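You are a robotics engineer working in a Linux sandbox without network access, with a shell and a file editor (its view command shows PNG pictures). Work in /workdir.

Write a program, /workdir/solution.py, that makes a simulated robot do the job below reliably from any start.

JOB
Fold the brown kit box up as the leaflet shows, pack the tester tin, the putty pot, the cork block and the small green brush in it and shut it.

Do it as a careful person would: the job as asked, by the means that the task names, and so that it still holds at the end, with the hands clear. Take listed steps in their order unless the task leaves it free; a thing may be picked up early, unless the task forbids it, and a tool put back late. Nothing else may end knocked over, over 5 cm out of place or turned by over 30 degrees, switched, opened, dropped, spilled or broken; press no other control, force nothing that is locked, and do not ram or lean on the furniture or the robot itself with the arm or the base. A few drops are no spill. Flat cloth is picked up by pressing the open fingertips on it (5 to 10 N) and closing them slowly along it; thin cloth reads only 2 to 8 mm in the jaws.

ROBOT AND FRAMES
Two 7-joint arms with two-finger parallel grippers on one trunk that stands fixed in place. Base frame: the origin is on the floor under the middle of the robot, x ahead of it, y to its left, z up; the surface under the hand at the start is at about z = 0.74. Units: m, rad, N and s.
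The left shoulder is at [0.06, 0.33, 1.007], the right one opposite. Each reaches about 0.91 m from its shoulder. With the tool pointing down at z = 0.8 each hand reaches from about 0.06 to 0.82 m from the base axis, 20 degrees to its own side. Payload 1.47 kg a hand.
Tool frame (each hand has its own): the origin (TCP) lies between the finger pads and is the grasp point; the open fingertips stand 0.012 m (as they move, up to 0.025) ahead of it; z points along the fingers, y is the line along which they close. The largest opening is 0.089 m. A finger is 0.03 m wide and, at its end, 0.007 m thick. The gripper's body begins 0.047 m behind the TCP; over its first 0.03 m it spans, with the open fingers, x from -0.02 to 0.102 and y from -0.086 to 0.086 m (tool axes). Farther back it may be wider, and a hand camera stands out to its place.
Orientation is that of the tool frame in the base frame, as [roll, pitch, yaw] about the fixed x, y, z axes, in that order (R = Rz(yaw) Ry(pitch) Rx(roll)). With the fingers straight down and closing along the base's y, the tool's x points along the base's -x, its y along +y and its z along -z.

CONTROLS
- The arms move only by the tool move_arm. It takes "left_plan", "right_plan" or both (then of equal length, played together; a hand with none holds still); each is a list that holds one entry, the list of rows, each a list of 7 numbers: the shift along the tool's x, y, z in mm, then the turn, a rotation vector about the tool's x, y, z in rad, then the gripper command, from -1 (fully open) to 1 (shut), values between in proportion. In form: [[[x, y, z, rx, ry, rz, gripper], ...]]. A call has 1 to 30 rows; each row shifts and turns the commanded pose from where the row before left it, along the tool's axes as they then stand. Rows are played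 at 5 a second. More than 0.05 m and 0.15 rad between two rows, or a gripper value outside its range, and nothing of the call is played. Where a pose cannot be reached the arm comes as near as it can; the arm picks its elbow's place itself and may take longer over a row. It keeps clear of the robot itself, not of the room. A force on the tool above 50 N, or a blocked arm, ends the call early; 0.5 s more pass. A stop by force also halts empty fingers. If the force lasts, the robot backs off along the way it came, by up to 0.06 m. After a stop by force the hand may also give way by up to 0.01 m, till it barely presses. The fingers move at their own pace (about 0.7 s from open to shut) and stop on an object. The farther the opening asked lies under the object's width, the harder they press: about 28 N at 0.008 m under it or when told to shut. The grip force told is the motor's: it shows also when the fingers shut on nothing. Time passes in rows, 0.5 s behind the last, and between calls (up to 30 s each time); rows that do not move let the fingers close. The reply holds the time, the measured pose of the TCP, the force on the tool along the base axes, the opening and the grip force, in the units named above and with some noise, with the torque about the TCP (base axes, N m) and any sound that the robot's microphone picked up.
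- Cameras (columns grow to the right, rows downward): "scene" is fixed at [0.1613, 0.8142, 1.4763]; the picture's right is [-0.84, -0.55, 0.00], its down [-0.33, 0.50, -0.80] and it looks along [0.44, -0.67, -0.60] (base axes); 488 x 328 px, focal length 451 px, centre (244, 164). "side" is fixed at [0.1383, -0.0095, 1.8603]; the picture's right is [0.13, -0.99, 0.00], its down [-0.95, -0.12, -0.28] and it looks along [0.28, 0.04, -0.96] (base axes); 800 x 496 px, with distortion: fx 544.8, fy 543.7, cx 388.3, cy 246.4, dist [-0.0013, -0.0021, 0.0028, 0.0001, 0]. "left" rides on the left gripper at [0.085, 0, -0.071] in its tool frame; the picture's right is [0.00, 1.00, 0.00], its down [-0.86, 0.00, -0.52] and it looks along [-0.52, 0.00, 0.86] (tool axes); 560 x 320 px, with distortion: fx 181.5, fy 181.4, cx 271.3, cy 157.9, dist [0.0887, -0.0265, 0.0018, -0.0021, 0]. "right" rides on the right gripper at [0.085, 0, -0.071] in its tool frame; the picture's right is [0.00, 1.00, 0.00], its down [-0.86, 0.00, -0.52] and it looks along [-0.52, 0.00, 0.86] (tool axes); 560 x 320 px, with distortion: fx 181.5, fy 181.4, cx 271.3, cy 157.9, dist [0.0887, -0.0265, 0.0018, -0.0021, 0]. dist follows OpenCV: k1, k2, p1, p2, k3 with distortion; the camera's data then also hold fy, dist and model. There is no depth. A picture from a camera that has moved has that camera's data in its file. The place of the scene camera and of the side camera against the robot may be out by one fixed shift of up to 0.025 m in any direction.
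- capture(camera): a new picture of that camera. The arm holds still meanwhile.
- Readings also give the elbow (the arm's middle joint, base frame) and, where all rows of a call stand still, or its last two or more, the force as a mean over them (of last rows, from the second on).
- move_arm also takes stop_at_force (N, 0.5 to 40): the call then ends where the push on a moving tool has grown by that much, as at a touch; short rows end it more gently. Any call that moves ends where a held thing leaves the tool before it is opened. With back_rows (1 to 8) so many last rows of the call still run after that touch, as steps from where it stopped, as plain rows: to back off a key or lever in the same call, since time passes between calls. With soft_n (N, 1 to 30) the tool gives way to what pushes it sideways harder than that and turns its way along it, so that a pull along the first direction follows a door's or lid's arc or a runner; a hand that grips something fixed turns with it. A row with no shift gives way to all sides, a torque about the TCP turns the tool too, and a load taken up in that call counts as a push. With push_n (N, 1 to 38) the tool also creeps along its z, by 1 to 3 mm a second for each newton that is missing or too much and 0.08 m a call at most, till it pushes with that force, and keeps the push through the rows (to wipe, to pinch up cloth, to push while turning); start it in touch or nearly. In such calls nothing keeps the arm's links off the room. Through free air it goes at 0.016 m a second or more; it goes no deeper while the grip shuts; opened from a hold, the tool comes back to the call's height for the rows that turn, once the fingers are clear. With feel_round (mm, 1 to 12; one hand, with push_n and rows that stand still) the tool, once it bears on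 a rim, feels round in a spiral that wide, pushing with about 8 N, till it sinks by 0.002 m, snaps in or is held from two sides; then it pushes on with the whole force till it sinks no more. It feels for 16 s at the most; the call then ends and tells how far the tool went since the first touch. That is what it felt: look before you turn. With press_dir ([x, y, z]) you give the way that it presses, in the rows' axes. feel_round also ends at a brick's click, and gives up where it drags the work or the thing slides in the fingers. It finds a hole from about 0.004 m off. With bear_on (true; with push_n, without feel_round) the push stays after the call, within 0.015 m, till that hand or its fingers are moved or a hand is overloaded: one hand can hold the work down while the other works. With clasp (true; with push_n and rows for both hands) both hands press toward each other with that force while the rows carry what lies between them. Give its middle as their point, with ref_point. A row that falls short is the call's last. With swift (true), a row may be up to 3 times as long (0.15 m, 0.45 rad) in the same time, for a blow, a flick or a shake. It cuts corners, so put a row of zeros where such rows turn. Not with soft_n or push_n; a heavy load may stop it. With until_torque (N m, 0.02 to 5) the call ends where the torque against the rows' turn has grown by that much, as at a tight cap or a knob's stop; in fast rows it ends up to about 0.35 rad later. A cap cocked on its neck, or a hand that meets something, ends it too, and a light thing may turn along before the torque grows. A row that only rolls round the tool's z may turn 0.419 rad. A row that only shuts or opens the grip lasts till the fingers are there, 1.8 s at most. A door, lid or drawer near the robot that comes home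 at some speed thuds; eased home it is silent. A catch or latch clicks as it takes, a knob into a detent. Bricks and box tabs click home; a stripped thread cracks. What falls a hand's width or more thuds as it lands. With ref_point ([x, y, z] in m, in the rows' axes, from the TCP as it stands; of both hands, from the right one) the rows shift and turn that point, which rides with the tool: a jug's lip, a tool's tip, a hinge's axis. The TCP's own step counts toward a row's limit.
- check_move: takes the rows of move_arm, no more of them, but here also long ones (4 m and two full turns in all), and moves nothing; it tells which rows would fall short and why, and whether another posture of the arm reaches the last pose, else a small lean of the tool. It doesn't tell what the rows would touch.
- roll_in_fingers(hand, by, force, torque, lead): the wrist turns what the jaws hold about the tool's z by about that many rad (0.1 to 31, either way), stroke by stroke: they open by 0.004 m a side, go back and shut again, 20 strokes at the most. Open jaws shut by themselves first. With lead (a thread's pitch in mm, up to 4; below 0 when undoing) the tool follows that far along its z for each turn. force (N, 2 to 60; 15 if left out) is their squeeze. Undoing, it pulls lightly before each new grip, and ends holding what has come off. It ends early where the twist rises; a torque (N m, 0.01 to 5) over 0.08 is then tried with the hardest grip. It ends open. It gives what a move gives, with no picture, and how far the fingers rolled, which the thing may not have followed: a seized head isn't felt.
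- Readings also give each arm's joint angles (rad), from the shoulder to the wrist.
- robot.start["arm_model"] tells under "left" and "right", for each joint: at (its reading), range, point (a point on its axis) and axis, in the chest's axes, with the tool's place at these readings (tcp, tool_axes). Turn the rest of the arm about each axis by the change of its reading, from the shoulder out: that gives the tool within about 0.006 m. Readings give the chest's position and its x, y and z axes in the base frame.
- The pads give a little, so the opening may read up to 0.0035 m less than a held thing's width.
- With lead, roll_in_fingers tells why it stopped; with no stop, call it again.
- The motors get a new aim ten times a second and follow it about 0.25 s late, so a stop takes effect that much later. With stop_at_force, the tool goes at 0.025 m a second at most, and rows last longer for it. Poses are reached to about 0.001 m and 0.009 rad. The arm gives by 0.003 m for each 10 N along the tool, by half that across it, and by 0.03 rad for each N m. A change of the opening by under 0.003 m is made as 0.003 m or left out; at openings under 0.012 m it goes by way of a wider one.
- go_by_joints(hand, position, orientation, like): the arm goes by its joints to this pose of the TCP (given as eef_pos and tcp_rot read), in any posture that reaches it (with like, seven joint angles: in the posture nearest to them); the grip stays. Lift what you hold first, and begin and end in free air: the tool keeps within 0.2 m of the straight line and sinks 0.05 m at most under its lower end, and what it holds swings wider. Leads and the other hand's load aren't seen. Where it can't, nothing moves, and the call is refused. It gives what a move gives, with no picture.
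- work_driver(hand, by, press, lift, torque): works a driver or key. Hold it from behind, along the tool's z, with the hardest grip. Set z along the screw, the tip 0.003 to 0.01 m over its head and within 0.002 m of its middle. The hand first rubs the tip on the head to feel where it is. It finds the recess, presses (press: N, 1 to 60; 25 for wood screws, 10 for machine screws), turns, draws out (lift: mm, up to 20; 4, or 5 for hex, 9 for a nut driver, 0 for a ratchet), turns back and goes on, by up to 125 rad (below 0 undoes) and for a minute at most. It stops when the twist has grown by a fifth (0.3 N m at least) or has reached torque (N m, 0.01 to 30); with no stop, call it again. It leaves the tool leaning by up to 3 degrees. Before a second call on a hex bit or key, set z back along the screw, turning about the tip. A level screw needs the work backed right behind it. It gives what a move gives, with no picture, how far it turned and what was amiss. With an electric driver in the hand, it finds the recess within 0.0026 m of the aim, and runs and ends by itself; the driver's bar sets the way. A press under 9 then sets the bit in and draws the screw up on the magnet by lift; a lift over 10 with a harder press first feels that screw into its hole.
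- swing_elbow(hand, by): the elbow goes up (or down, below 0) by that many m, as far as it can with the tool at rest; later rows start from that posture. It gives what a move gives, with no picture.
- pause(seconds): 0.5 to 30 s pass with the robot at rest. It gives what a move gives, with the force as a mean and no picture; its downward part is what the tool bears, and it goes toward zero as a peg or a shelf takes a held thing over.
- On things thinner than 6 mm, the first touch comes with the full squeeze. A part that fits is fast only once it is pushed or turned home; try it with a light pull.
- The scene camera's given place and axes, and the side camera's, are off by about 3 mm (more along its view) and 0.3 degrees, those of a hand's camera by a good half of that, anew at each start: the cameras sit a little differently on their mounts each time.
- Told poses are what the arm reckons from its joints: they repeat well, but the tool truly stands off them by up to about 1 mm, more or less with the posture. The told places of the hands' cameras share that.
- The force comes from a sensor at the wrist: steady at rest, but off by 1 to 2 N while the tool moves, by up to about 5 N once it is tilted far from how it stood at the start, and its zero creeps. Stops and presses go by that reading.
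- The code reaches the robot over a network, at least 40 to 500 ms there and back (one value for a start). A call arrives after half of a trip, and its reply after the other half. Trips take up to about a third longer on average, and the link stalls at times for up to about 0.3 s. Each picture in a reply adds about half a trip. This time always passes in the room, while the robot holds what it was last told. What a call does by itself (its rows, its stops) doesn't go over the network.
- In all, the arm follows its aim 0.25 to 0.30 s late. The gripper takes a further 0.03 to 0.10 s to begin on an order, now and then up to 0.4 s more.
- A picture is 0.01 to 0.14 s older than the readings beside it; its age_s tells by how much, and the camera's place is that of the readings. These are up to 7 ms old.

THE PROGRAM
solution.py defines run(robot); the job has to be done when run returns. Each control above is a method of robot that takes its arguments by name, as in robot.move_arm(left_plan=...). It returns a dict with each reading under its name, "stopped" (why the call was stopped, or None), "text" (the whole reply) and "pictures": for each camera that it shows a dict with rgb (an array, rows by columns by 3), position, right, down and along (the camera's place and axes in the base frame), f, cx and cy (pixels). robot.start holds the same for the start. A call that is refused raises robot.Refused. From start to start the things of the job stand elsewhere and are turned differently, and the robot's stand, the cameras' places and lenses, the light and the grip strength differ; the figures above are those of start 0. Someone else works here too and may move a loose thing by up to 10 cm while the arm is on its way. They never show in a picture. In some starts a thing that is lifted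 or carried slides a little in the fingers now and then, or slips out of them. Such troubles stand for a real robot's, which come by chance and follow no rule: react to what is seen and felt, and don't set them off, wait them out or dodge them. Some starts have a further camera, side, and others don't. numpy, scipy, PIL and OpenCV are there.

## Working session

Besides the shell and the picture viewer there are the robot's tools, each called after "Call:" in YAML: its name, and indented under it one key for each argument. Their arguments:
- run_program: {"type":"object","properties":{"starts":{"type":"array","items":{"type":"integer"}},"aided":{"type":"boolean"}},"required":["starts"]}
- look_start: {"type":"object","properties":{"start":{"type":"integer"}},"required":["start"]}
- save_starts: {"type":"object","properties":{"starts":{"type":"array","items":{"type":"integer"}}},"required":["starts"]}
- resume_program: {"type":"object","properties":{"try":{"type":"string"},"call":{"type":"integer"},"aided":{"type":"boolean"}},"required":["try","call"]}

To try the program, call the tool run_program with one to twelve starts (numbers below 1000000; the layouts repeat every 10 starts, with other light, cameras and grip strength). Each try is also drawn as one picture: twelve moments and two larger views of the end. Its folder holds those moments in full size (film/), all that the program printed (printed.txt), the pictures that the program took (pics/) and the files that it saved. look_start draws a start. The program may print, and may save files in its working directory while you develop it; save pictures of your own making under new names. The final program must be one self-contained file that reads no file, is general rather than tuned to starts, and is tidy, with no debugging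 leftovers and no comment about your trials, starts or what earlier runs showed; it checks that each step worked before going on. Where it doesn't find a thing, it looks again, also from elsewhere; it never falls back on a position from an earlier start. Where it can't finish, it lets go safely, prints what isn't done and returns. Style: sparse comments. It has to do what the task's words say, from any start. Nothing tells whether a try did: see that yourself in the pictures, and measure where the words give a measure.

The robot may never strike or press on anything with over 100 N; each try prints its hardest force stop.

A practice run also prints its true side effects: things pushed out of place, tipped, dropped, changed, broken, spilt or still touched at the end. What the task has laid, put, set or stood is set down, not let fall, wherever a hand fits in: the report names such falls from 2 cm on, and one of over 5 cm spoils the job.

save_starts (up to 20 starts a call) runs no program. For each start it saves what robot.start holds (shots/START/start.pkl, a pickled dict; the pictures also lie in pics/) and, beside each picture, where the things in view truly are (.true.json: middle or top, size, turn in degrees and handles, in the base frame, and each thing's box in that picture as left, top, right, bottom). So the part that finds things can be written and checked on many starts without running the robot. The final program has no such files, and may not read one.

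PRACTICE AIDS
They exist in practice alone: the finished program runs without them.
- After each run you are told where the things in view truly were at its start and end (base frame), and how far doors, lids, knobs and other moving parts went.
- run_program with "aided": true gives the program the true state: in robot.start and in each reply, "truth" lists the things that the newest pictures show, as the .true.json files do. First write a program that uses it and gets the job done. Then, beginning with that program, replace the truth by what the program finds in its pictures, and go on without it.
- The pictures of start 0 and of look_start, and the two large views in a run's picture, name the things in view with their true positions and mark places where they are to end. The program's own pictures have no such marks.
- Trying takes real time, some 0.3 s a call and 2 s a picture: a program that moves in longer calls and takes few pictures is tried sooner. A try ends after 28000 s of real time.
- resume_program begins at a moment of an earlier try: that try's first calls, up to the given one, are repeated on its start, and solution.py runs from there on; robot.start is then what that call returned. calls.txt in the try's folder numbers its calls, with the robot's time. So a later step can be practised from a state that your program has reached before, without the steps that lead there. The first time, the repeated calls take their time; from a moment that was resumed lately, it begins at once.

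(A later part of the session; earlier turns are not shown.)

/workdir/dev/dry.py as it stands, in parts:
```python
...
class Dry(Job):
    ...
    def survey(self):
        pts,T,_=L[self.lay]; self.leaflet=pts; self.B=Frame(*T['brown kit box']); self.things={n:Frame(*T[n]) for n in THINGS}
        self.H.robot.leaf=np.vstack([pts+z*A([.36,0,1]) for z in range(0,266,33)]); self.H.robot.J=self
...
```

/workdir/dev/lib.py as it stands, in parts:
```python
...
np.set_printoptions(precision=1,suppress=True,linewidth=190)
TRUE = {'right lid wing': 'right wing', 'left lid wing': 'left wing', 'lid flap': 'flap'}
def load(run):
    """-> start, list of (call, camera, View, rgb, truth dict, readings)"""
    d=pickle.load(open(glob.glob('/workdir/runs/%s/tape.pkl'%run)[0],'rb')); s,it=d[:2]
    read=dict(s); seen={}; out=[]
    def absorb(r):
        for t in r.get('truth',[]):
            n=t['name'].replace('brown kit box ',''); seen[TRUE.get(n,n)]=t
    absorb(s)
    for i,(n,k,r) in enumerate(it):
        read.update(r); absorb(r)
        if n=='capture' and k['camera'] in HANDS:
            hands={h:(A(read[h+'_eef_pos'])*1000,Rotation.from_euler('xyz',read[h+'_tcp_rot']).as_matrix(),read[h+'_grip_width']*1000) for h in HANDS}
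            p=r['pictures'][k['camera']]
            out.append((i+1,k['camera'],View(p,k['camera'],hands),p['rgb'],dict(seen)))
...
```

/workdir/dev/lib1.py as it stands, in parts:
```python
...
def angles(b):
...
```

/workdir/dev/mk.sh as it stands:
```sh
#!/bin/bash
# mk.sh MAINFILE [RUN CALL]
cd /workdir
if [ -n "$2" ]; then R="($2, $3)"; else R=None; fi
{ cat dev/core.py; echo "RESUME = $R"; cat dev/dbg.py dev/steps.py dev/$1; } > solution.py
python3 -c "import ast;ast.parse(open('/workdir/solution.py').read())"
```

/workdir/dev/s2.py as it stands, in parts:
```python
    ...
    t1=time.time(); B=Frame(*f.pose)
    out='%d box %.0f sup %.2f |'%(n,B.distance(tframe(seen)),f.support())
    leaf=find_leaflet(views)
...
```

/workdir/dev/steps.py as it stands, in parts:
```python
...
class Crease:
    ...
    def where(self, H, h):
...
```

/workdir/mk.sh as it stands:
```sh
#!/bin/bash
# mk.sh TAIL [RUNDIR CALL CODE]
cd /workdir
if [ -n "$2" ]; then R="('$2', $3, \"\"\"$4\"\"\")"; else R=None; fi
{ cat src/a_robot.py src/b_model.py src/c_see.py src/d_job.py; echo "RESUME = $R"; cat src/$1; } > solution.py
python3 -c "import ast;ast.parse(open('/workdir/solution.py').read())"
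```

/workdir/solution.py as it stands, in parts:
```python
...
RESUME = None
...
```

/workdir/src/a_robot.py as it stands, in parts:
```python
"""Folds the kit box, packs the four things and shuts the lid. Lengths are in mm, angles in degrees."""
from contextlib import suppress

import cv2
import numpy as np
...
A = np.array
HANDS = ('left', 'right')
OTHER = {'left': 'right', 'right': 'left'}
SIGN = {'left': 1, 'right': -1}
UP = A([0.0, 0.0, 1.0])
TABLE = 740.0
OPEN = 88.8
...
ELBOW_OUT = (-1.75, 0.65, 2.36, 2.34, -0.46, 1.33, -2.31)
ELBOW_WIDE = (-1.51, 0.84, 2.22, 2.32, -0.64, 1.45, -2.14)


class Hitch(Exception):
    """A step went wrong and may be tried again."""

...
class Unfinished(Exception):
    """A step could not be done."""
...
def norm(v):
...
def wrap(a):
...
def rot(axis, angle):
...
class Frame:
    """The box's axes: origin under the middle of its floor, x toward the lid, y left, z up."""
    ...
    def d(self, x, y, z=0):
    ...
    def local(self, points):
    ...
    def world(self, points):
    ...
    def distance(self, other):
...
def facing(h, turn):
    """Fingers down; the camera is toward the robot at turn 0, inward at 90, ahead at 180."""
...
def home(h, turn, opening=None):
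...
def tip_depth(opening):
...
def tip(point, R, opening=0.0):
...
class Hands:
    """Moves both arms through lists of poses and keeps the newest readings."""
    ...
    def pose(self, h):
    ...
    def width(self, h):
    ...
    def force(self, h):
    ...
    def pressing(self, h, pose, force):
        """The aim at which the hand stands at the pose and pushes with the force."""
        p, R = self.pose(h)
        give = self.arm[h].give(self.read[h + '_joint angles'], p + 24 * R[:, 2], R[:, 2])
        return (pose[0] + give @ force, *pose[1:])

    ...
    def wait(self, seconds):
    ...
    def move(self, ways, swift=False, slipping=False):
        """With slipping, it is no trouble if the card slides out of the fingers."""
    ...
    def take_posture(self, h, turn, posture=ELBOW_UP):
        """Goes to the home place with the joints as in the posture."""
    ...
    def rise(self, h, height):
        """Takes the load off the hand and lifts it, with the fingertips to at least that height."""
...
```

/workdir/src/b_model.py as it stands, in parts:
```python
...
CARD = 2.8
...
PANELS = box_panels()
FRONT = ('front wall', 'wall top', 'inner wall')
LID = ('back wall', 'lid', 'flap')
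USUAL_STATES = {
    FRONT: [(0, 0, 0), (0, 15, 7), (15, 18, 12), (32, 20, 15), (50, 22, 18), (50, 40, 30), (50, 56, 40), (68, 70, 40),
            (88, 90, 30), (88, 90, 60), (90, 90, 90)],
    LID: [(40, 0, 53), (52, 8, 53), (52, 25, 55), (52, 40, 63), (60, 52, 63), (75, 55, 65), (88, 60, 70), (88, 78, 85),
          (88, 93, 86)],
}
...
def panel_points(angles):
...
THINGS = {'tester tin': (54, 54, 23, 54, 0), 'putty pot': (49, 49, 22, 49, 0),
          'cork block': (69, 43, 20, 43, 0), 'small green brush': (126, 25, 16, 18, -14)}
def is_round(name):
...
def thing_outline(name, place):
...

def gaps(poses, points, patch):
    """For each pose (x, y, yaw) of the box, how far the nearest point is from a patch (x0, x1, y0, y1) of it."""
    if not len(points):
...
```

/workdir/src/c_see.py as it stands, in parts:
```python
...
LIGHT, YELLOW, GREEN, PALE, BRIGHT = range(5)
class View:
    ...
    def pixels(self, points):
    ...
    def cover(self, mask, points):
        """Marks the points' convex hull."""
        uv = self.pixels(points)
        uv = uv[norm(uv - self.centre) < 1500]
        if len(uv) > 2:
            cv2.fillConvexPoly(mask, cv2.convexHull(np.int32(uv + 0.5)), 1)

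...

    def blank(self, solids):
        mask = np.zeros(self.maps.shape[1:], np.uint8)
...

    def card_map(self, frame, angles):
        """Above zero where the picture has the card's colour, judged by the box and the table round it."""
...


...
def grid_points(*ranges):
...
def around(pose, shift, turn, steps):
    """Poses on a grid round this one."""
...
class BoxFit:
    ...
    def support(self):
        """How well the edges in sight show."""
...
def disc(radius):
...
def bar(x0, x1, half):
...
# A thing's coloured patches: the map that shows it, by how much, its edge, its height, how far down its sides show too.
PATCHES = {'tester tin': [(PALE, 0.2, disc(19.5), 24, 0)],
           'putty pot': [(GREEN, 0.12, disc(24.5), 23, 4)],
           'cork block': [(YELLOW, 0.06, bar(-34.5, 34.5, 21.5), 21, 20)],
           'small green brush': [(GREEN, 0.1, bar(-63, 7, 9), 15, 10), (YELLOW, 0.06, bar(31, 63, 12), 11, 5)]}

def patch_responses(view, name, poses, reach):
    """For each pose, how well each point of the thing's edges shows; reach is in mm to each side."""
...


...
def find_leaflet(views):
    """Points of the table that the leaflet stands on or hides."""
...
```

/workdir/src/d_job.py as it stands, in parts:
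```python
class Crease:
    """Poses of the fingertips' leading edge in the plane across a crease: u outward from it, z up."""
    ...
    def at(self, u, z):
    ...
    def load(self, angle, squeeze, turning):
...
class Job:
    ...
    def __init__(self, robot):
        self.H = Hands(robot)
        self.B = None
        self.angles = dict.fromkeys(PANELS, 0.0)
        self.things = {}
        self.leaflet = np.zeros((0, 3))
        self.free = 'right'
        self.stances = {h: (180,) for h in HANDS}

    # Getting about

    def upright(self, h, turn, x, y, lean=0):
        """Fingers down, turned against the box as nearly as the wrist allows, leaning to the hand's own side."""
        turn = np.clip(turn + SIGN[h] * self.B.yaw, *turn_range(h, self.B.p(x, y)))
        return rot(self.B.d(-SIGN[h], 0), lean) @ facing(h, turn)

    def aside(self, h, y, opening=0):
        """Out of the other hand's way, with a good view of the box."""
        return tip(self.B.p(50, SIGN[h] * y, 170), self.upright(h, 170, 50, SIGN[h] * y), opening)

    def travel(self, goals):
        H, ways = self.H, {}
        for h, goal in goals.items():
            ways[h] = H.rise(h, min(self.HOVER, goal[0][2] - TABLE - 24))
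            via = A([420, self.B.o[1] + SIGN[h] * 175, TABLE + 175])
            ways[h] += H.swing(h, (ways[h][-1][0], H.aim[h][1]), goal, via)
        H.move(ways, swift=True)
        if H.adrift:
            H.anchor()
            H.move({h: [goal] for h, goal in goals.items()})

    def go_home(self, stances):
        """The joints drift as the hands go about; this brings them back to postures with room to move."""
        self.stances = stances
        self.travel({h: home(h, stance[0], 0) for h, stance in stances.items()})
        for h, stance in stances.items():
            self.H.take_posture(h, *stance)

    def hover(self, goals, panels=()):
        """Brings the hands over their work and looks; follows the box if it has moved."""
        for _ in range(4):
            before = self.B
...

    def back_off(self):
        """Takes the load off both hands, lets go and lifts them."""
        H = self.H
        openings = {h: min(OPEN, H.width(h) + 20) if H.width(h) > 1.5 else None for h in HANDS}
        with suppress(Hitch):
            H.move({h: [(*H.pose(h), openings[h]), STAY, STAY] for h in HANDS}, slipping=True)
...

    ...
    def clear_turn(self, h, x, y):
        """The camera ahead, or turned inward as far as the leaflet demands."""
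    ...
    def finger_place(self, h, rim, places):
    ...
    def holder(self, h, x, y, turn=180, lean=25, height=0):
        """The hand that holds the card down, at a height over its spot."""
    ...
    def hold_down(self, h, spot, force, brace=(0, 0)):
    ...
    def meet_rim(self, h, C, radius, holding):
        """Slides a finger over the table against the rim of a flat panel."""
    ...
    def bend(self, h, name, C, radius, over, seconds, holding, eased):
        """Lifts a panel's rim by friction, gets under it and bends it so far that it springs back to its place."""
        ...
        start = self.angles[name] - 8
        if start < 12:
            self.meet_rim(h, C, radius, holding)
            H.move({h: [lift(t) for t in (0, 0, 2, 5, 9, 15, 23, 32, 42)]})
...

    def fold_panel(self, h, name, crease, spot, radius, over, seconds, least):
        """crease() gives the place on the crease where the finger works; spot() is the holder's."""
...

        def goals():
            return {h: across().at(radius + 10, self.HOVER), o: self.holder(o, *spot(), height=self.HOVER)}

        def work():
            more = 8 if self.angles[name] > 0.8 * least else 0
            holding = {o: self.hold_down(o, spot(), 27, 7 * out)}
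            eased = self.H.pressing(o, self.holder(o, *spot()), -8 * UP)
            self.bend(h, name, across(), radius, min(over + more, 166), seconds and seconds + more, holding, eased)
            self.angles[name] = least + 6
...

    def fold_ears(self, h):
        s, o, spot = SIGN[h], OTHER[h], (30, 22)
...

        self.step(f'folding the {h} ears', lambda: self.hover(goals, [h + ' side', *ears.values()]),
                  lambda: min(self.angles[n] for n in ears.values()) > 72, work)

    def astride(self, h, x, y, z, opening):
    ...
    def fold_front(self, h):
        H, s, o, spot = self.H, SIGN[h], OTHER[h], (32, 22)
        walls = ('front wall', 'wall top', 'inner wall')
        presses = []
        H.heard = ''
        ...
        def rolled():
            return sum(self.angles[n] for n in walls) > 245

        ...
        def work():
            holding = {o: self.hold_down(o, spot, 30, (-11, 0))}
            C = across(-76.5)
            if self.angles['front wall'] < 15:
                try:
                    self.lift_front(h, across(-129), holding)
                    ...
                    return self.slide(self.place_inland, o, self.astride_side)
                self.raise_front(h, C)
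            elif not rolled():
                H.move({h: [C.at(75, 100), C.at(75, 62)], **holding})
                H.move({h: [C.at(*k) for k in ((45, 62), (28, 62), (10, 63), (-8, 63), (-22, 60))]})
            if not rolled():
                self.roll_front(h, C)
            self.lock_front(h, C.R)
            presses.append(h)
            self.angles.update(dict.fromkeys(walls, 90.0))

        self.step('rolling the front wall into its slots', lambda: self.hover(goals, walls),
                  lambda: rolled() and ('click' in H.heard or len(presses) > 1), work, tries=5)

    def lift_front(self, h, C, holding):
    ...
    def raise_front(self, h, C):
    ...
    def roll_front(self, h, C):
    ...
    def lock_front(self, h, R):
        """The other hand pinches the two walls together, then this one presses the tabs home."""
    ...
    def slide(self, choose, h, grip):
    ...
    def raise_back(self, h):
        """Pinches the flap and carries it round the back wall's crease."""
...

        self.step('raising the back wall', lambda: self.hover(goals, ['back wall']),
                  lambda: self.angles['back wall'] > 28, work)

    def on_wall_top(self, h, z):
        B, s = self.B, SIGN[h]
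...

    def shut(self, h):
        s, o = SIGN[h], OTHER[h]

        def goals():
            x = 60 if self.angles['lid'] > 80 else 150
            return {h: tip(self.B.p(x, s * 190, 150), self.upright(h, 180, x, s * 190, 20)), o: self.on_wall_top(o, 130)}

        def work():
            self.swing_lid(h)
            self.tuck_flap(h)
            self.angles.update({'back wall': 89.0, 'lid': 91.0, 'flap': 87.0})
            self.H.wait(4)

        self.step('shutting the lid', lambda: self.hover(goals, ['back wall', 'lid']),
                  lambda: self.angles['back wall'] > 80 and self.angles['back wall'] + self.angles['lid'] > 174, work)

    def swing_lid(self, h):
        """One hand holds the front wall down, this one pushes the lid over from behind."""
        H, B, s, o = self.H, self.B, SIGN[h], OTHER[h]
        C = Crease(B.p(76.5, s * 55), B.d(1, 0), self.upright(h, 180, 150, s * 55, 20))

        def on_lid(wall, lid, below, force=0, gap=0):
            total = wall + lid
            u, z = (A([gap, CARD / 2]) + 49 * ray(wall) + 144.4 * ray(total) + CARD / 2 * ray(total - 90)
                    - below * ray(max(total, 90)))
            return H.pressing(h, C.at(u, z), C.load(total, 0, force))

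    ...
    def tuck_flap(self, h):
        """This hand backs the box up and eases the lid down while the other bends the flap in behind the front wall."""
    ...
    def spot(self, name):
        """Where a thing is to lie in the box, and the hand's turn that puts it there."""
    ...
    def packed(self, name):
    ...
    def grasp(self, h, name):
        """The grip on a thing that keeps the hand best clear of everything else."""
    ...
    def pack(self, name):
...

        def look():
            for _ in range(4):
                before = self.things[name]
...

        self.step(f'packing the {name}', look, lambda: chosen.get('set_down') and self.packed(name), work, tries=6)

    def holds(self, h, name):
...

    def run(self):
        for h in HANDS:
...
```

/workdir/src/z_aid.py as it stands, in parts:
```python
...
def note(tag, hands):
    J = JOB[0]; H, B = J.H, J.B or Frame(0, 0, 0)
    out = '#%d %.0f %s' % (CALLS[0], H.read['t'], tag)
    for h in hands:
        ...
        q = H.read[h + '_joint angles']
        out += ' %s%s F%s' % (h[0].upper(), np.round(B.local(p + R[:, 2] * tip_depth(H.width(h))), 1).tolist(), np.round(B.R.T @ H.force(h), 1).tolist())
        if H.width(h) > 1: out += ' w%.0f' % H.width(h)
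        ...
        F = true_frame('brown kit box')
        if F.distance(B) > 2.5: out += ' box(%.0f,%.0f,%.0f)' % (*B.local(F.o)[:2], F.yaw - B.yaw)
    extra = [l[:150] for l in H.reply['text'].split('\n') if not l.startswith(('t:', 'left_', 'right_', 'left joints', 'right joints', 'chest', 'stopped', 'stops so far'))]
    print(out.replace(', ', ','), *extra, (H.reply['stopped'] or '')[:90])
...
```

View /workdir/tmp/m.png

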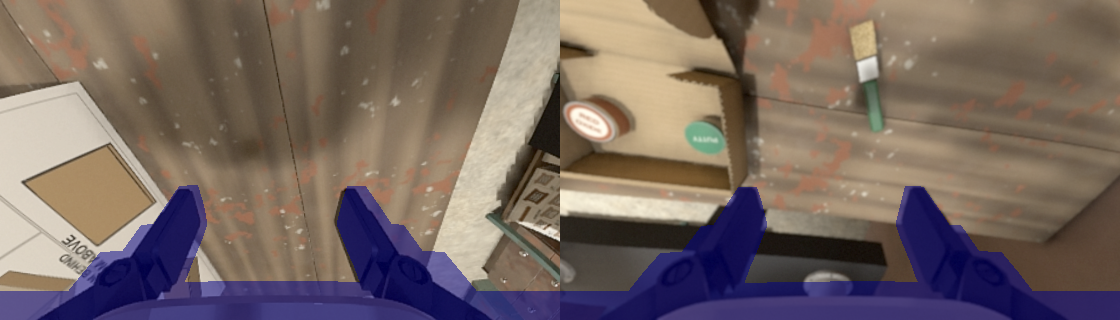

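```bash
cd /workdir && cp -r src src_047 && python3 - <<'E'
def sub(s,old,new):
    assert s.count(old)==1,(s.count(old),old)
    return s.replace(old,new)
def between(s,a,b): return s[s.index(a):s.index(b)]

s=open('src/a_robot.py').read()
s=sub(s,"from contextlib import suppress\n","from contextlib import suppress\nfrom copy import copy\n")
s=sub(s,"""ELBOW_WIDE = (-1.51, 0.84, 2.22, 2.32, -0.64, 1.45, -2.14)
""","""ELBOW_WIDE = (-1.51, 0.84, 2.22, 2.32, -0.64, 1.45, -2.14)

# Places of either hand from which it sees the whole table: x, y to its own side, z, turn.
LOOKOUTS = ((380, 190, 1000, 0), (420, 270, 960, 30), (340, 125, 960, 0), (490, 200, 1020, 20))
""")
open('src/a_robot.py','w').write(s)

s=open('src/b_model.py').read()
s=sub(s,"""def gaps(""","""def thing_solid(name, place):
    top = thing_outline(name, place)
    return np.vstack([top, top - THINGS[name][2] * UP])


def gaps(""")
open('src/b_model.py','w').write(s)

s=open('src/c_see.py').read()
s=sub(s,between(s,"    def blank(","    def card_map("),'''    def without(self, solids):
        mask, view = np.zeros(self.maps.shape[1:], np.uint8), copy(self)
        for points in solids:
            self.cover(mask, points)
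        view.maps = np.where(mask > 0, np.float32(np.nan), self.maps)
        return view

''')
s=sub(s,"""        uv = self.pixels(points)
        uv = uv[norm(uv - self.centre) < 1500]
""","""        uv = self.pixels(points)
        uv = uv[norm(uv - self.centre) < 1500]
""")
s=sub(s,between(s,"PATCHES = {","def patch_responses"),"""PATCHES = {'putty pot': [(GREEN, 0.12, disc(24.5), 23, 4)],
           'small green brush': [(GREEN, 0.1, bar(-63, 7, 9), 15, 10), (YELLOW, 0.06, bar(31, 63, 12), 11, 5)],
           'tester tin': [(PALE, 0.2, disc(19.5), 24, 0)],
           'cork block': [(YELLOW, 0.06, bar(-34.5, 34.5, 21.5), 21, 20)]}


""")
open('src/c_see.py','w').write(s)

s=open('src/d_job.py').read()
s=sub(s,between(s,"        self.H = Hands(robot)","    # Getting about"),'''        self.H = Hands(robot)
        self.B = Frame(500, 0, 0)
        self.angles = dict.fromkeys(PANELS, 0.0)
        self.things = {}
        self.leaflet = np.zeros((0, 3))
        self.free = self.tin_hand = None
        self.stances, self.astray = {h: (0,) for h in HANDS}, False

    # Finding the box and the things

    def survey(self, panels=(), needed=()):
        """Looks over the whole table, from more places until the box and the needed things are found."""
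        H, views = self.H, []
        self.go_home()
        for h in HANDS:
            H.take_posture(h, 0)
        poses = grid_points(np.arange(320, 681, 12), np.arange(-264, 265, 12), np.arange(-50, 51, 5))
        places = grid_points(np.arange(280, 761, 8), np.arange(-520, 521, 8))
        for (x, y, z, turn), least in zip(LOOKOUTS, (None, 0.68, 0.62, 0.55)):
            H.move({h: [(A([x, SIGN[h] * y, z]), facing(h, turn), 0)] for h in HANDS})
            views += [H.look(h) for h in HANDS]
            if least is None:
                continue
            fit, missing = find_box(views, self.B.pose, self.angles, panels, poses), ['box']
            if fit.support() > 0.1:
                self.B, self.angles, self.leaflet = Frame(*fit.pose), fit.angles, find_leaflet(views)
                seen = [name for name in PATCHES if self.sees(views, name, places, least)]
                missing = [name for name in needed if name not in seen]
            if not missing:
                return
        raise Hitch('not found: ' + ', '.join(missing))

    def sees(self, views, name, places, least):
        behind = places[:, None] - self.leaflet[:, :2]
        places = places[~((behind[..., 0] > -15) & (abs(behind[..., 1]) < 15)).any(1)]
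        solids = [self.B.world(points[points[:, 2] > 24]) for points in panel_points(self.angles)]
        solids += [thing_solid(other, place) for other, place in self.things.items() if other != name]
        place, clarity = find_thing([view.without(solids) for view in views], name, places, self.things.get(name))
        if clarity > least:
            self.things[name] = place
        return clarity > least

    def locate(self, panels, thing):
        """Looks from where the hands are; tells whether that was enough."""
        views = [self.H.look(h) for h in HANDS]
        fit = find_box(views, self.B.pose, self.angles, panels, around(self.B.pose, 108, 24, (9, 9, 4)))
        clear, B = fit.support() > (0.15 if thing else 0.1), Frame(*fit.pose)
        if clear and (not thing or B.distance(self.B) > 15):
            self.B, self.angles = B, fit.angles
        if thing:
            return self.sees(views, thing, self.things[thing].o[:2] + grid_points(*[np.arange(-140, 141, 8)] * 2), 0.66)
        return clear

''')
s=sub(s,between(s,"    def go_home(","    def back_off("),'''    def stand(self, stances):
        """The joints drift as the hands go about; the next step begins from these postures with room to move."""
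        self.stances, self.astray = stances, True

    def go_home(self):
        self.travel({h: home(h, stance[0], 0) for h, stance in self.stances.items()})
        for h, stance in self.stances.items():
            self.H.take_posture(h, *stance)
        self.astray = False

    def hover(self, goals, panels=(), thing=None):
        """Brings the hands over their work and looks; follows the box or the thing if it has moved."""
        for _ in range(4):
            box, place = self.B, self.things.get(thing)
            self.travel(goals())
            if not self.locate(panels, thing):
                self.survey(panels, [thing] if thing else [])
                for h, stance in self.stances.items():
                    self.H.take_posture(h, *stance)
                self.travel(goals())
            if box.distance(self.B) < 20 and (not thing or norm(place.o - self.things[thing].o) < 25):
                return
        raise Hitch('it keeps moving')

    def step(self, what, look, done, work=None, tries=3):
        """Looks, and works until a look shows that it is done."""
        for n in range(tries + 1):
            try:
                if self.astray:
                    self.go_home()
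                look()
                if done():
                    return
                if n < tries:
                    work()
            except Hitch as hitch:
                print(f'{what}: {hitch}')
                self.back_off()
                self.astray = True
        raise Unfinished(what)

''')
s=sub(s,"        if start < 12:\n","        if start < 22:\n")
s=sub(s,between(s,"    def fold_panel(","    def fold_ears("),'''    def fold_panel(self, h, name, crease, spot, radius, over, seconds, rest):
        """crease() is where the finger works, spot() the holder's place, rest the angles after springing back."""
        o, out = OTHER[h], A(PANELS[name][2])
        bent = []

        def across():
            rim = A(crease()) + (radius + 16) * out
            turn = 270 if out[0] else self.clear_turn(h, *rim)
            return Crease(self.B.p(*crease()), self.B.d(*out), self.upright(h, turn, *rim))

        def goals():
            return {h: across().at(radius + 10, self.HOVER), o: self.holder(o, *spot(), height=self.HOVER)}

        def work():
            more = 8 if bent and self.angles[name] > 0.6 * rest[name] else 0
            holding = {o: self.hold_down(o, spot(), 27, 7 * out)}
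            eased = self.H.pressing(o, self.holder(o, *spot()), -8 * UP)
            self.bend(h, name, across(), radius, min(over + more, 166), seconds and seconds + more, holding, eased)
            self.angles.update(rest)
            bent.append(name)

        self.step(f'folding the {name}', lambda: self.hover(goals, (name,)),
                  lambda: bent and self.angles[name] > rest[name] - 19, work, tries=4)
        self.angles.update(rest)

    def fold_side(self, h):
        def x():
            return self.finger_place(h, 156, (0, 15, -15, 30, -30, 45, -45))

        self.fold_panel(h, h + ' side', lambda: (x(), SIGN[h] * 106.5), lambda: (x(), 25), radius=49, over=157,
                        seconds=10, rest={h + ' side': 91, h + ' front ear': -26, h + ' back ear': -26})

    def fold_wing(self, h):
        def x():
            return self.finger_place(h, 144, (200, 212, 190, 224, 234))

        self.fold_panel(h, h + ' wing', lambda: (x(), SIGN[h] * 102), lambda: (x() - 5, 22), radius=41.5, over=160,
                        seconds=8, rest={h + ' wing': 94})

    def fold_flap(self, h):
        self.fold_panel(h, 'flap', lambda: (268.5, SIGN[h] * 12), lambda: (178, 22, 205, 22), radius=40.5, over=108,
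                        seconds=0, rest={'flap': 53})

''')
s=sub(s,"""lambda: self.hover(goals, [h + ' side', *ears.values()]),
                  lambda: min(self.angles[n] for n in ears.values()) > 72, work)
""","""lambda: self.hover(goals, tuple(ears.values())),
                  lambda: min(self.angles[n] for n in ears.values()) > 72, work)
        self.angles.update(dict.fromkeys(ears.values(), 90))
""")
s=sub(s,"        walls = ('front wall', 'wall top', 'inner wall')\n","")
s=sub(s,"sum(self.angles[n] for n in walls) > 245","sum(self.angles[n] for n in FRONT) > 215")
s=sub(s,"self.angles.update(dict.fromkeys(walls, 90.0))","self.angles.update(dict.fromkeys(FRONT, 90))")
s=sub(s,"""lambda: self.hover(goals, walls),
                  lambda: rolled() and ('click' in H.heard or len(presses) > 1), work, tries=5)
""","""lambda: self.hover(goals, FRONT),
                  lambda: rolled() and ('click' in H.heard or len(presses) > 1), work, tries=5)
        self.angles.update(dict.fromkeys(FRONT, 90))
""")
s=sub(s,"""            C = across(-76.5)
            if self.angles['front wall'] < 15:
""","""            if self.angles['front wall'] < 15:
""")
s=sub(s,"""                self.raise_front(h, C)
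            elif not rolled():
""","""                self.raise_front(h, across(-76.5))
            elif not rolled():
                C = across(-76.5)
""")
s=sub(s,"""                self.roll_front(h, C)
            self.lock_front(h, C.R)
""","""                self.roll_front(h, across(-76.5))
            self.lock_front(h, across(-76.5).R)
""")
s=sub(s,"""        H = self.H
        self.meet_rim(h, C, 51, holding)
""","""        H, seen = self.H, C.foot
        self.meet_rim(h, C, 51, holding)
        self.B = Frame(*(self.B.o + C.foot - seen)[:2], self.B.yaw)
""")
s=sub(s,"lambda: self.hover(goals, ['back wall'])","lambda: self.hover(goals, ('back wall',))")
s=sub(s,between(s,"    def shut(","    def swing_lid("),'''    def shut(self, h):
        H, s, o = self.H, SIGN[h], OTHER[h]
        presses = []

        def swung():
            return self.angles['back wall'] + self.angles['lid']

        def goals():
            x = 60 if swung() > 150 else 150
            return {h: tip(self.B.p(x, s * 190, 150), self.upright(h, 180, x, s * 190, 20)), o: self.on_wall_top(o, 130)}

        def work():
            if swung() > 150:
                H.move({o: [self.on_wall_top(o, z, -50) for z in (110, 75, 62, 55, 52)]})
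                H.wait(3)
                H.move({o: H.rise(o, 100)})
                presses.append(o)
            else:
                self.swing_lid(h)
                self.tuck_flap(h)
            self.angles.update(zip(LID, USUAL_STATES[LID][-1]))
            H.wait(4)

        self.step('shutting the lid', lambda: self.hover(goals, LID), lambda: swung() > (168 if presses else 175), work, tries=4)

''')
s=sub(s,between(s,"    def on_wall_top(","    def shut("),'''    def on_wall_top(self, h, z, x=-84):
        B, s = self.B, SIGN[h]
        R = rot(B.d(-s, 0), 15) @ rot(B.d(0, -1), 25) @ self.upright(h, 0, -84, s * 25)
        return tip(B.p(x, s * 25, z - CARD), R)

''')
s=sub(s,between(s,"        def look():\n            for _ in range(4):","        def work():\n            h = chosen"),'''        def goals():
            y = self.B.local(self.things[name].o)[1]
            h = chosen['hand'] if chosen and abs(y) < 110 else 'left' if y > 0 else 'right'
            p, R, _ = H.aim[h] if chosen.get('laid') else self.grasp(h, name)
            chosen.update(hand=h, laid=False)
            return {h: (A([p[0], p[1], TABLE + 135]), R, OPEN), OTHER[h]: self.aside(OTHER[h], 230, OPEN)}

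''')
s=sub(s,"""        self.step(f'packing the {name}', look, lambda: chosen.get('set_down') and self.packed(name), work, tries=6)
""","""        self.step(f'packing the {name}', lambda: self.hover(goals, thing=name),
                  lambda: chosen.get('set_down') and self.packed(name), work, tries=6)
""")
s=s[:s.index("    def run(self):")]+'''    # The stages of the job

    def find_all(self):
        self.step('looking over the table', lambda: self.survey(needed=THINGS), lambda: True, tries=1)
        self.free = 'left' if len(self.leaflet) and self.leaflet[:, 1].mean() < self.B.o[1] else 'right'

    def outer_hand(self):
        """The hand on the side toward which the lid points."""
        return 'left' if self.B.yaw > 0 else 'right'

    def fold_tray(self):
        first = self.outer_hand()
        second = OTHER[first]
        self.stand({h: (180,) for h in HANDS})
        self.fold_side(first)
        self.fold_side(second)
        self.fold_ears(second)
        self.fold_ears(first)
        self.stand({first: (240,), second: (180,)})
        self.fold_front(first)

    def fold_lid(self):
        free, other = self.free, OTHER[self.free]
        self.slide(self.place_for_lid, OTHER[self.outer_hand()], self.astride_front)
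        self.stand({free: (240,), other: (200,)})
        self.fold_flap(free)
        self.fold_wing(free)
        self.fold_wing(other)
        self.slide(self.place_for_packing, OTHER[self.outer_hand()], self.astride_front)
        self.stand({free: (90, ELBOW_WIDE), other: (20, ELBOW_WIDE)})
        self.raise_back(free)

    def pack_all(self):
        self.stand({h: (120,) for h in HANDS})
        self.tin_hand = 'left' if self.B.local(self.things['tester tin'].o)[1] > 0 else 'right'
        for name in THINGS:
            self.pack(name)

    def close(self):
        self.stand({self.free: (180,), OTHER[self.free]: (10, ELBOW_OUT)})
        self.shut(self.free)

    def withdraw(self):
        self.back_off()
        with suppress(Hitch):
            self.H.move({h: self.H.rise(h, 220) for h in HANDS})


def run(robot):
    job = Job(robot)
    stages = {'finding the box and the things': job.find_all, 'folding the tray': job.fold_tray,
              'folding the lid': job.fold_lid, 'packing': job.pack_all, 'shutting the box': job.close}
    try:
        for name in list(stages):
            stages[name]()
            del stages[name]
        print('The box is folded, packed and shut.')
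    except (Unfinished, robot.Refused) as trouble:
        print(f'Stopped at {trouble}. Not done: {", ".join(stages)}.')
    finally:
        job.withdraw()
'''
open('src/d_job.py','w').write(s)
E
cat > src/z_dev.py <<'E'

np.set_printoptions(precision=1, suppress=True, linewidth=200)
import sys, pickle, traceback
_LOG = open('log.txt', 'w')
def print(*a):
    _LOG.write(' '.join(str(x) for x in a) + '\n'); _LOG.flush()
TRUE = {'right lid wing': 'right wing', 'left lid wing': 'left wing', 'lid flap': 'flap'}
SEEN, SHOWN, CALLS, JOB, LOOKS, STATES = {}, {}, [0], [], [], []
def short(n): return ''.join(w[0] for w in n.split()) if ' ' in n else n
def absorb(reply):
    for t in reply.get('truth', []):
        n = t['name'].replace('brown kit box ', '')
        SEEN[TRUE.get(n, n)] = t
def true_frame(n):
    t = SEEN[n]
    return Frame(t['centre'][0] * 1000, t['centre'][1] * 1000, wrap(t['yaw'] + (90 if n == 'brown kit box' else 0)))
def note(tag, hands):
    J = JOB[0]; H, B = J.H, J.B
    out = '#%d %.0f %s' % (CALLS[0], H.read['t'], tag)
    for h in hands:
        p, R = H.pose(h)
        q = H.read[h + '_joint angles']
        out += ' %s%s F%s' % (h[0].upper(), np.round(B.local(p + R[:, 2] * tip_depth(H.width(h))), 1).tolist(), np.round(B.R.T @ H.force(h), 1).tolist())
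        if H.width(h) > 1: out += ' w%.0f' % H.width(h)
        if max(abs(q[0]), abs(q[2]), abs(q[4]), abs(q[6])) > 2.95 or abs(q[1]) > 1.9 or q[3] < 0.5: out += ' q%s' % np.round(q, 1).tolist()
    for n, t in sorted(SEEN.items()):
        if 'now' in t and abs(t['now'] - SHOWN.get(n, 0)) > 1.5:
            SHOWN[n] = t['now']
            out += ' %s=%.0f' % (short(n), t['now'])
    if 'brown kit box' in SEEN:
        F = true_frame('brown kit box')
        if F.distance(B) > 2.5: out += ' box(%.0f,%.0f,%.0f)' % (*B.local(F.o)[:2], F.yaw - B.yaw)
    extra = [l[:150] for l in H.reply['text'].split('\n') if not l.startswith(('t:', 'left_', 'right_', 'left joints', 'right joints', 'chest', 'stopped', 'stops so far'))]
    print(out.replace(', ', ','), *extra, (H.reply['stopped'] or '')[:90])
_take = Hands.take
def take(self, reply):
    f = sys._getframe(1)
    moved = list(f.f_locals.get('part', [])) if f.f_code.co_name == 'move' else []
    while f.f_code.co_name in ('move', 'wait'): f = f.f_back
    try:
        _take(self, reply)
    finally:
        if JOB and (moved or reply['stopped']): note(f.f_code.co_name, [h for h in HANDS if h in moved or reply['stopped']])
Hands.take = take

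_find_box, _find_thing, _settle = find_box, find_thing, Crease.settle
def find_box(views, pose, angles, names, poses):
    fit = _find_box(views, pose, angles, names, poses)
    B = Frame(*fit.pose)
    err = ''
    if 'brown kit box' in SEEN:
        F = true_frame('brown kit box'); err = 'err(%.0f,%.0f,%.0f)' % (*F.local(B.o)[:2], B.yaw - F.yaw)
    print('  look', fit.pose, 'sup %.2f' % fit.support(), err, *('%s %.0f' % (short(n), fit.angles[n]) + ('/%.0f' % SEEN[n]['now'] if n in SEEN else '') for n in names))
    return fit
def find_thing(views, name, places, expected=None):
    G, c = _find_thing(views, name, places, expected)
    B, err = JOB[0].B, ''
    if name in SEEN:
        F = true_frame(name); err = 'err(%.0f,%.0f,%.0f) tilt %d' % (*(G.o - F.o)[:2], 0 if is_round(name) else wrap(2 * (G.yaw - F.yaw)) / 2, SEEN[name]['tilt'])
    print('  thing', name, B.local(G.o)[:2], '%.0f clarity %.2f' % (wrap(G.yaw - B.yaw), c), err)
    return G, c
def settle(self, tcp, radius):
    f = self.foot; _settle(self, tcp, radius)
    print('  settle out %.1f up %.1f' % ((self.foot - f) @ self.out, (self.foot - f)[2]))
Crease.settle = settle

def state(J):
    return dict(B=J.B.pose.copy(), angles=dict(J.angles), things={n: p.pose.copy() for n, p in J.things.items()}, leaflet=J.leaflet, free=J.free, tin_hand=J.tin_hand, stances=J.stances, astray=J.astray)
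class Tape:
    def __init__(s, robot):
        s.robot, s.Refused, s.items, s.start = robot, robot.Refused, [], robot.start
        if RESUME:
            start, old, _, states = pickle.load(open('/workdir/runs/%s/tape.pkl' % RESUME[0], 'rb'))
            absorb(start)
            s.start = dict(start)
            for _, _, reply in old[:RESUME[1]]:
                absorb(reply); s.start.update(reply)
            s.state = states[RESUME[1]]
        absorb(s.start)
    def __getattr__(s, name):
        def call(**kw):
            STATES.append(state(JOB[0]))
            reply = getattr(s.robot, name)(**kw)
            s.items.append((name, kw, reply))
            CALLS[0] = len(s.items)
            absorb(reply)
            return reply
        return call
    def save(s):
        pickle.dump((dict(s.start), [(a, b, dict(c)) for a, b, c in s.items], LOOKS, STATES), open('tape.pkl', 'wb'))

_Job, _run = Job, run
class Job(_Job):
    def __init__(self, robot):
        _Job.__init__(self, robot); JOB.append(self)
    def locate(self, panels, thing):
        before = (self.B.pose.copy(), dict(self.angles), {n: p.pose.copy() for n, p in self.things.items()})
        ok = _Job.locate(self, panels, thing)
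        LOOKS.append((CALLS[0], list(panels), thing, before, {n: dict(t) for n, t in SEEN.items()}))
        return ok
    def survey(self, *a, **k):
        print('survey'); _Job.survey(self, *a, **k)
    def step(self, what, *a, **k):
        print('==', what); _Job.step(self, what, *a, **k)
def run(robot):
    T = Tape(robot)
    try:
        if RESUME:
            J = Job(T); J.__dict__.update(T.state); J.B = Frame(*J.B); J.things = {n: Frame(*p) for n, p in J.things.items()}
            exec(RESUME[2]); print('DONE')
        else:
            _run(T)
    except BaseException:
        print(traceback.format_exc())
    T.save()
E
./mk.sh z_dev.py; cat dev/dry.py | head -80
```

```text
exec(open('/workdir/dev/lib.py').read())
import builtins
L=pickle.load(open('/workdir/tmp/layouts.pkl','rb'))
class K:
    def __init__(s,m,chest):
        s.q0=A(m['at']); s.lim=A(m['range']); s.pt=A(m['point'])+chest; s.ax=A([unit(a) for a in m['axis']]); s.tcp=A(m['tcp'])+chest
        s.R0=Rotation.from_matrix(A(m['tool_axes']).T).as_matrix()
    def fk(s,q):
        R,t=np.eye(3),np.zeros(3); pts,axes=[],[]
        for p,a,d in zip(s.pt,s.ax,q-s.q0):
            pts.append(R@p+t); axes.append(R@a); Q=turned(a*d); t=R@(p-Q@p)+t; R=R@Q
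        p=R@s.tcp+t; pts,axes=A(pts),A(axes)
        return p,R@s.R0,np.vstack([np.cross(axes,p-pts).T,axes.T]),pts
    def ik(s,q,p,R,n=3):
        for k in range(n):
            pp,RR,J,_=s.fk(q); e=np.r_[p-pp,cv2.Rodrigues(R@RR.T)[0][:,0]]
            if norm(e)<2e-4: break
            W=np.ones(7)
            for _ in range(2):
                dq=(J*W).T@np.linalg.solve((J*W)@J.T+1e-5*np.eye(6),e)
                hit=(q+dq<s.lim[:,0])|(q+dq>s.lim[:,1])
                if not hit.any(): break
                W[hit]=0
            q=np.clip(q+dq*min(1,.3/max(abs(dq).max(),1e-9)),*s.lim.T)
        return q
def shell(pose):
    p,R,w=pose; d=tip_depth(w)
    P=[(x,s*y,z) for s in(1,-1) for x0,x1,y,z in((-15,15,w/2+6,d),(-15,15,w/2+13,d-35),(-20,20,w/2+37,d-59),(-20,20,min(86,w/2+52),d-90),(60,102,25,-47),(60,102,25,-100)) for x in(x0,x1)]
    P+=[(50*cosd(a),50*sind(a),z) for a in range(0,360,45) for z in(-100,-150,-200,-250)]
    return A(P)@R.T+p
class Fake:
    Refused=RuntimeError
    def __init__(s,start):
        s.start=start; s.k={h:K(start['arm_model'][h],A(start['chest position'])) for h in HANDS}
        s.q={h:A(start[h+'_joint angles']) for h in HANDS}; s.w=dict.fromkeys(HANDS,OPEN); s.t=0; s.n=0
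        s.cmd={h:s.k[h].fk(s.q[h])[:2] for h in HANDS}; s.reset()
    def reset(s): s.m=dict(j7l=0,j7r=0,err=0,hh=999,leaf=999,item=999,j6=9,j4=9,x=999,j135=0)
    def reply(s):
        r={'t':s.t,'text':'heard: click','stopped':None}; s.n+=1
        for h in HANDS:
            p,R=s.cmd[h]
            r.update({h+'_eef_pos':p,h+'_tcp_rot':Rotation.from_matrix(R).as_euler('xyz'),h+'_wrist_force':[0,0,0],h+'_grip_width':s.w[h]/1000,h+'_grip_force':0,h+'_joint angles':s.q[h]})
        return r
    def pause(s,seconds): s.t+=seconds+.3; return s.reply()
    def go_by_joints(s,hand,position,orientation,like):
        s.cmd[hand]=(A(position),Rotation.from_euler('xyz',orientation).as_matrix())
        s.q[hand]=s.k[hand].ik(A(like),*s.cmd[hand],30); s.t+=3; return s.reply()
    def move_arm(s,left_plan=None,right_plan=None,swift=False):
        plans={h:p[0] for h,p in(('left',left_plan),('right',right_plan)) if p}
        n=len(list(plans.values())[0]); s.t+=.9+.2*n; m=s.m
        for i in range(n):
            for h,rows in plans.items():
                row=A(rows[i]); p0,R0=s.cmd[h]; s.w[h]=(1-row[6])/2*OPEN
                assert norm(row[:3])<=(150 if swift else 50) and norm(row[3:6])<=(.45 if swift else .15)
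                k=max(1,int(np.ceil(max(norm(row[:3])/45,norm(row[3:6])/.19))))
                for j in range(1,k+1):
                    s.cmd[h]=(p0+R0@row[:3]/1000*j/k,R0@turned(row[3:6]*j/k)); s.q[h]=s.k[h].ik(s.q[h],*s.cmd[h],5)
                p,R,_,pts=s.k[h].fk(s.q[h]); q=s.q[h]
                m['err']=max(m['err'],1000*norm(p-s.cmd[h][0])+200*norm(rotvec(R.T@s.cmd[h][1])))
                if abs(q[6])>abs(m['j7'+h[0]]): m['j7'+h[0]]=q[6]
                m['j6']=min(m['j6'],q[5]); m['j4']=min(m['j4'],q[3]); m['x']=min(m['x'],1000*np.hypot(*pts[5][:2])); m['j135']=max(m['j135'],abs(q[[0,2,4]]).max())
            P={h:(s.cmd[h][0]*1000,s.cmd[h][1],s.w[h]) for h in HANDS}
            hh=min(hand_gap(P['left'],shell(P['right'])).min(),hand_gap(P['right'],shell(P['left'])).min())
            if hh<m['hh']:
                f=sys._getframe(2); m['hh']=hh; m['who']='%s:%d row %d/%d'%(f.f_code.co_name,f.f_lineno,i,n)
            m['leaf']=min(m['leaf'],hand_gap(P['left'],s.leaf).min())
            c=s.J.clutter(s.cur)
            if len(c): m['item']=min(m['item'],*[hand_gap(P[h],c).min() for h in HANDS])
        return s.reply()
def expect(c,o): pass
class Dry(Job):
    log=[]
    def survey(self):
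        pts,T,_=L[self.lay]; self.leaflet=pts; self.B=Frame(*T['brown kit box']); self.things={n:Frame(*T[n]) for n in THINGS}
        self.H.robot.leaf=np.vstack([pts+z*A([.36,0,1]) for z in range(0,266,33)]); self.H.robot.J=self
    def locate(self,*a,**k): self.H.robot.t+=1
    def step(self,what,*a,**k):
        F=self.H.robot; F.reset(); F.cur=what[12:] if what.startswith('packing') else None; t0=F.t
        Job.step(self,what,*a,**k); m=F.m
        flag=max(abs(m['j7l']),abs(m['j7r']))>2.85 or m['err']>2 or (m['hh']<12 and 'slots' not in what) or m['leaf']<15 or m['item']<3 or m['j135']>2.9 or m['j6']<-1.5 or m['x']<220
```

```bash
cd /workdir && sed -i 's/for z in (110, 75, 62, 55, 52)\]/for z in (110, 75, 62, 55, 50)]/' src/d_job.py && ./mk.sh z_dev.py && cat > dev/replay.py <<'E'
# smoke test: first survey on recorded pictures
exec(open('/workdir/dev/lib.py').read())
s,it=pickle.load(open('/workdir/runs/042_start24/tape.pkl','rb'))[:2]
V=load('042_start24')[1]
class R: start=s; Refused=RuntimeError
J=Job(R); views=iter([v[2] for v in V]*3)
J.go_home=lambda:0; J.H.take_posture=lambda *a:0; J.H.move=lambda *a,**k:0; J.H.look=lambda h:next(views)
J.find_all(); print(J.B.pose,{n:p.pose for n,p in J.things.items()},J.free)
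print(J.locate(('left side',),None),J.B.pose,J.angles['left side'],J.locate((),'tester tin'),J.things['tester tin'].pose)
E
OMP_NUM_THREADS=1 python3 dev/replay.py
```

```text
[537.5  37.5 -24.1] {'putty pot': array([ 455.9, -245.3,  -26. ]), 'small green brush': array([ 582.4, -273.1,   73.5]), 'tester tin': array([508.5, 286.8, -13. ]), 'cork block': array([625.2, 287.4, 113.5])} right
True [537.1  38.4 -24.2] 0.0 False [508.5 286.8 -13. ]
```

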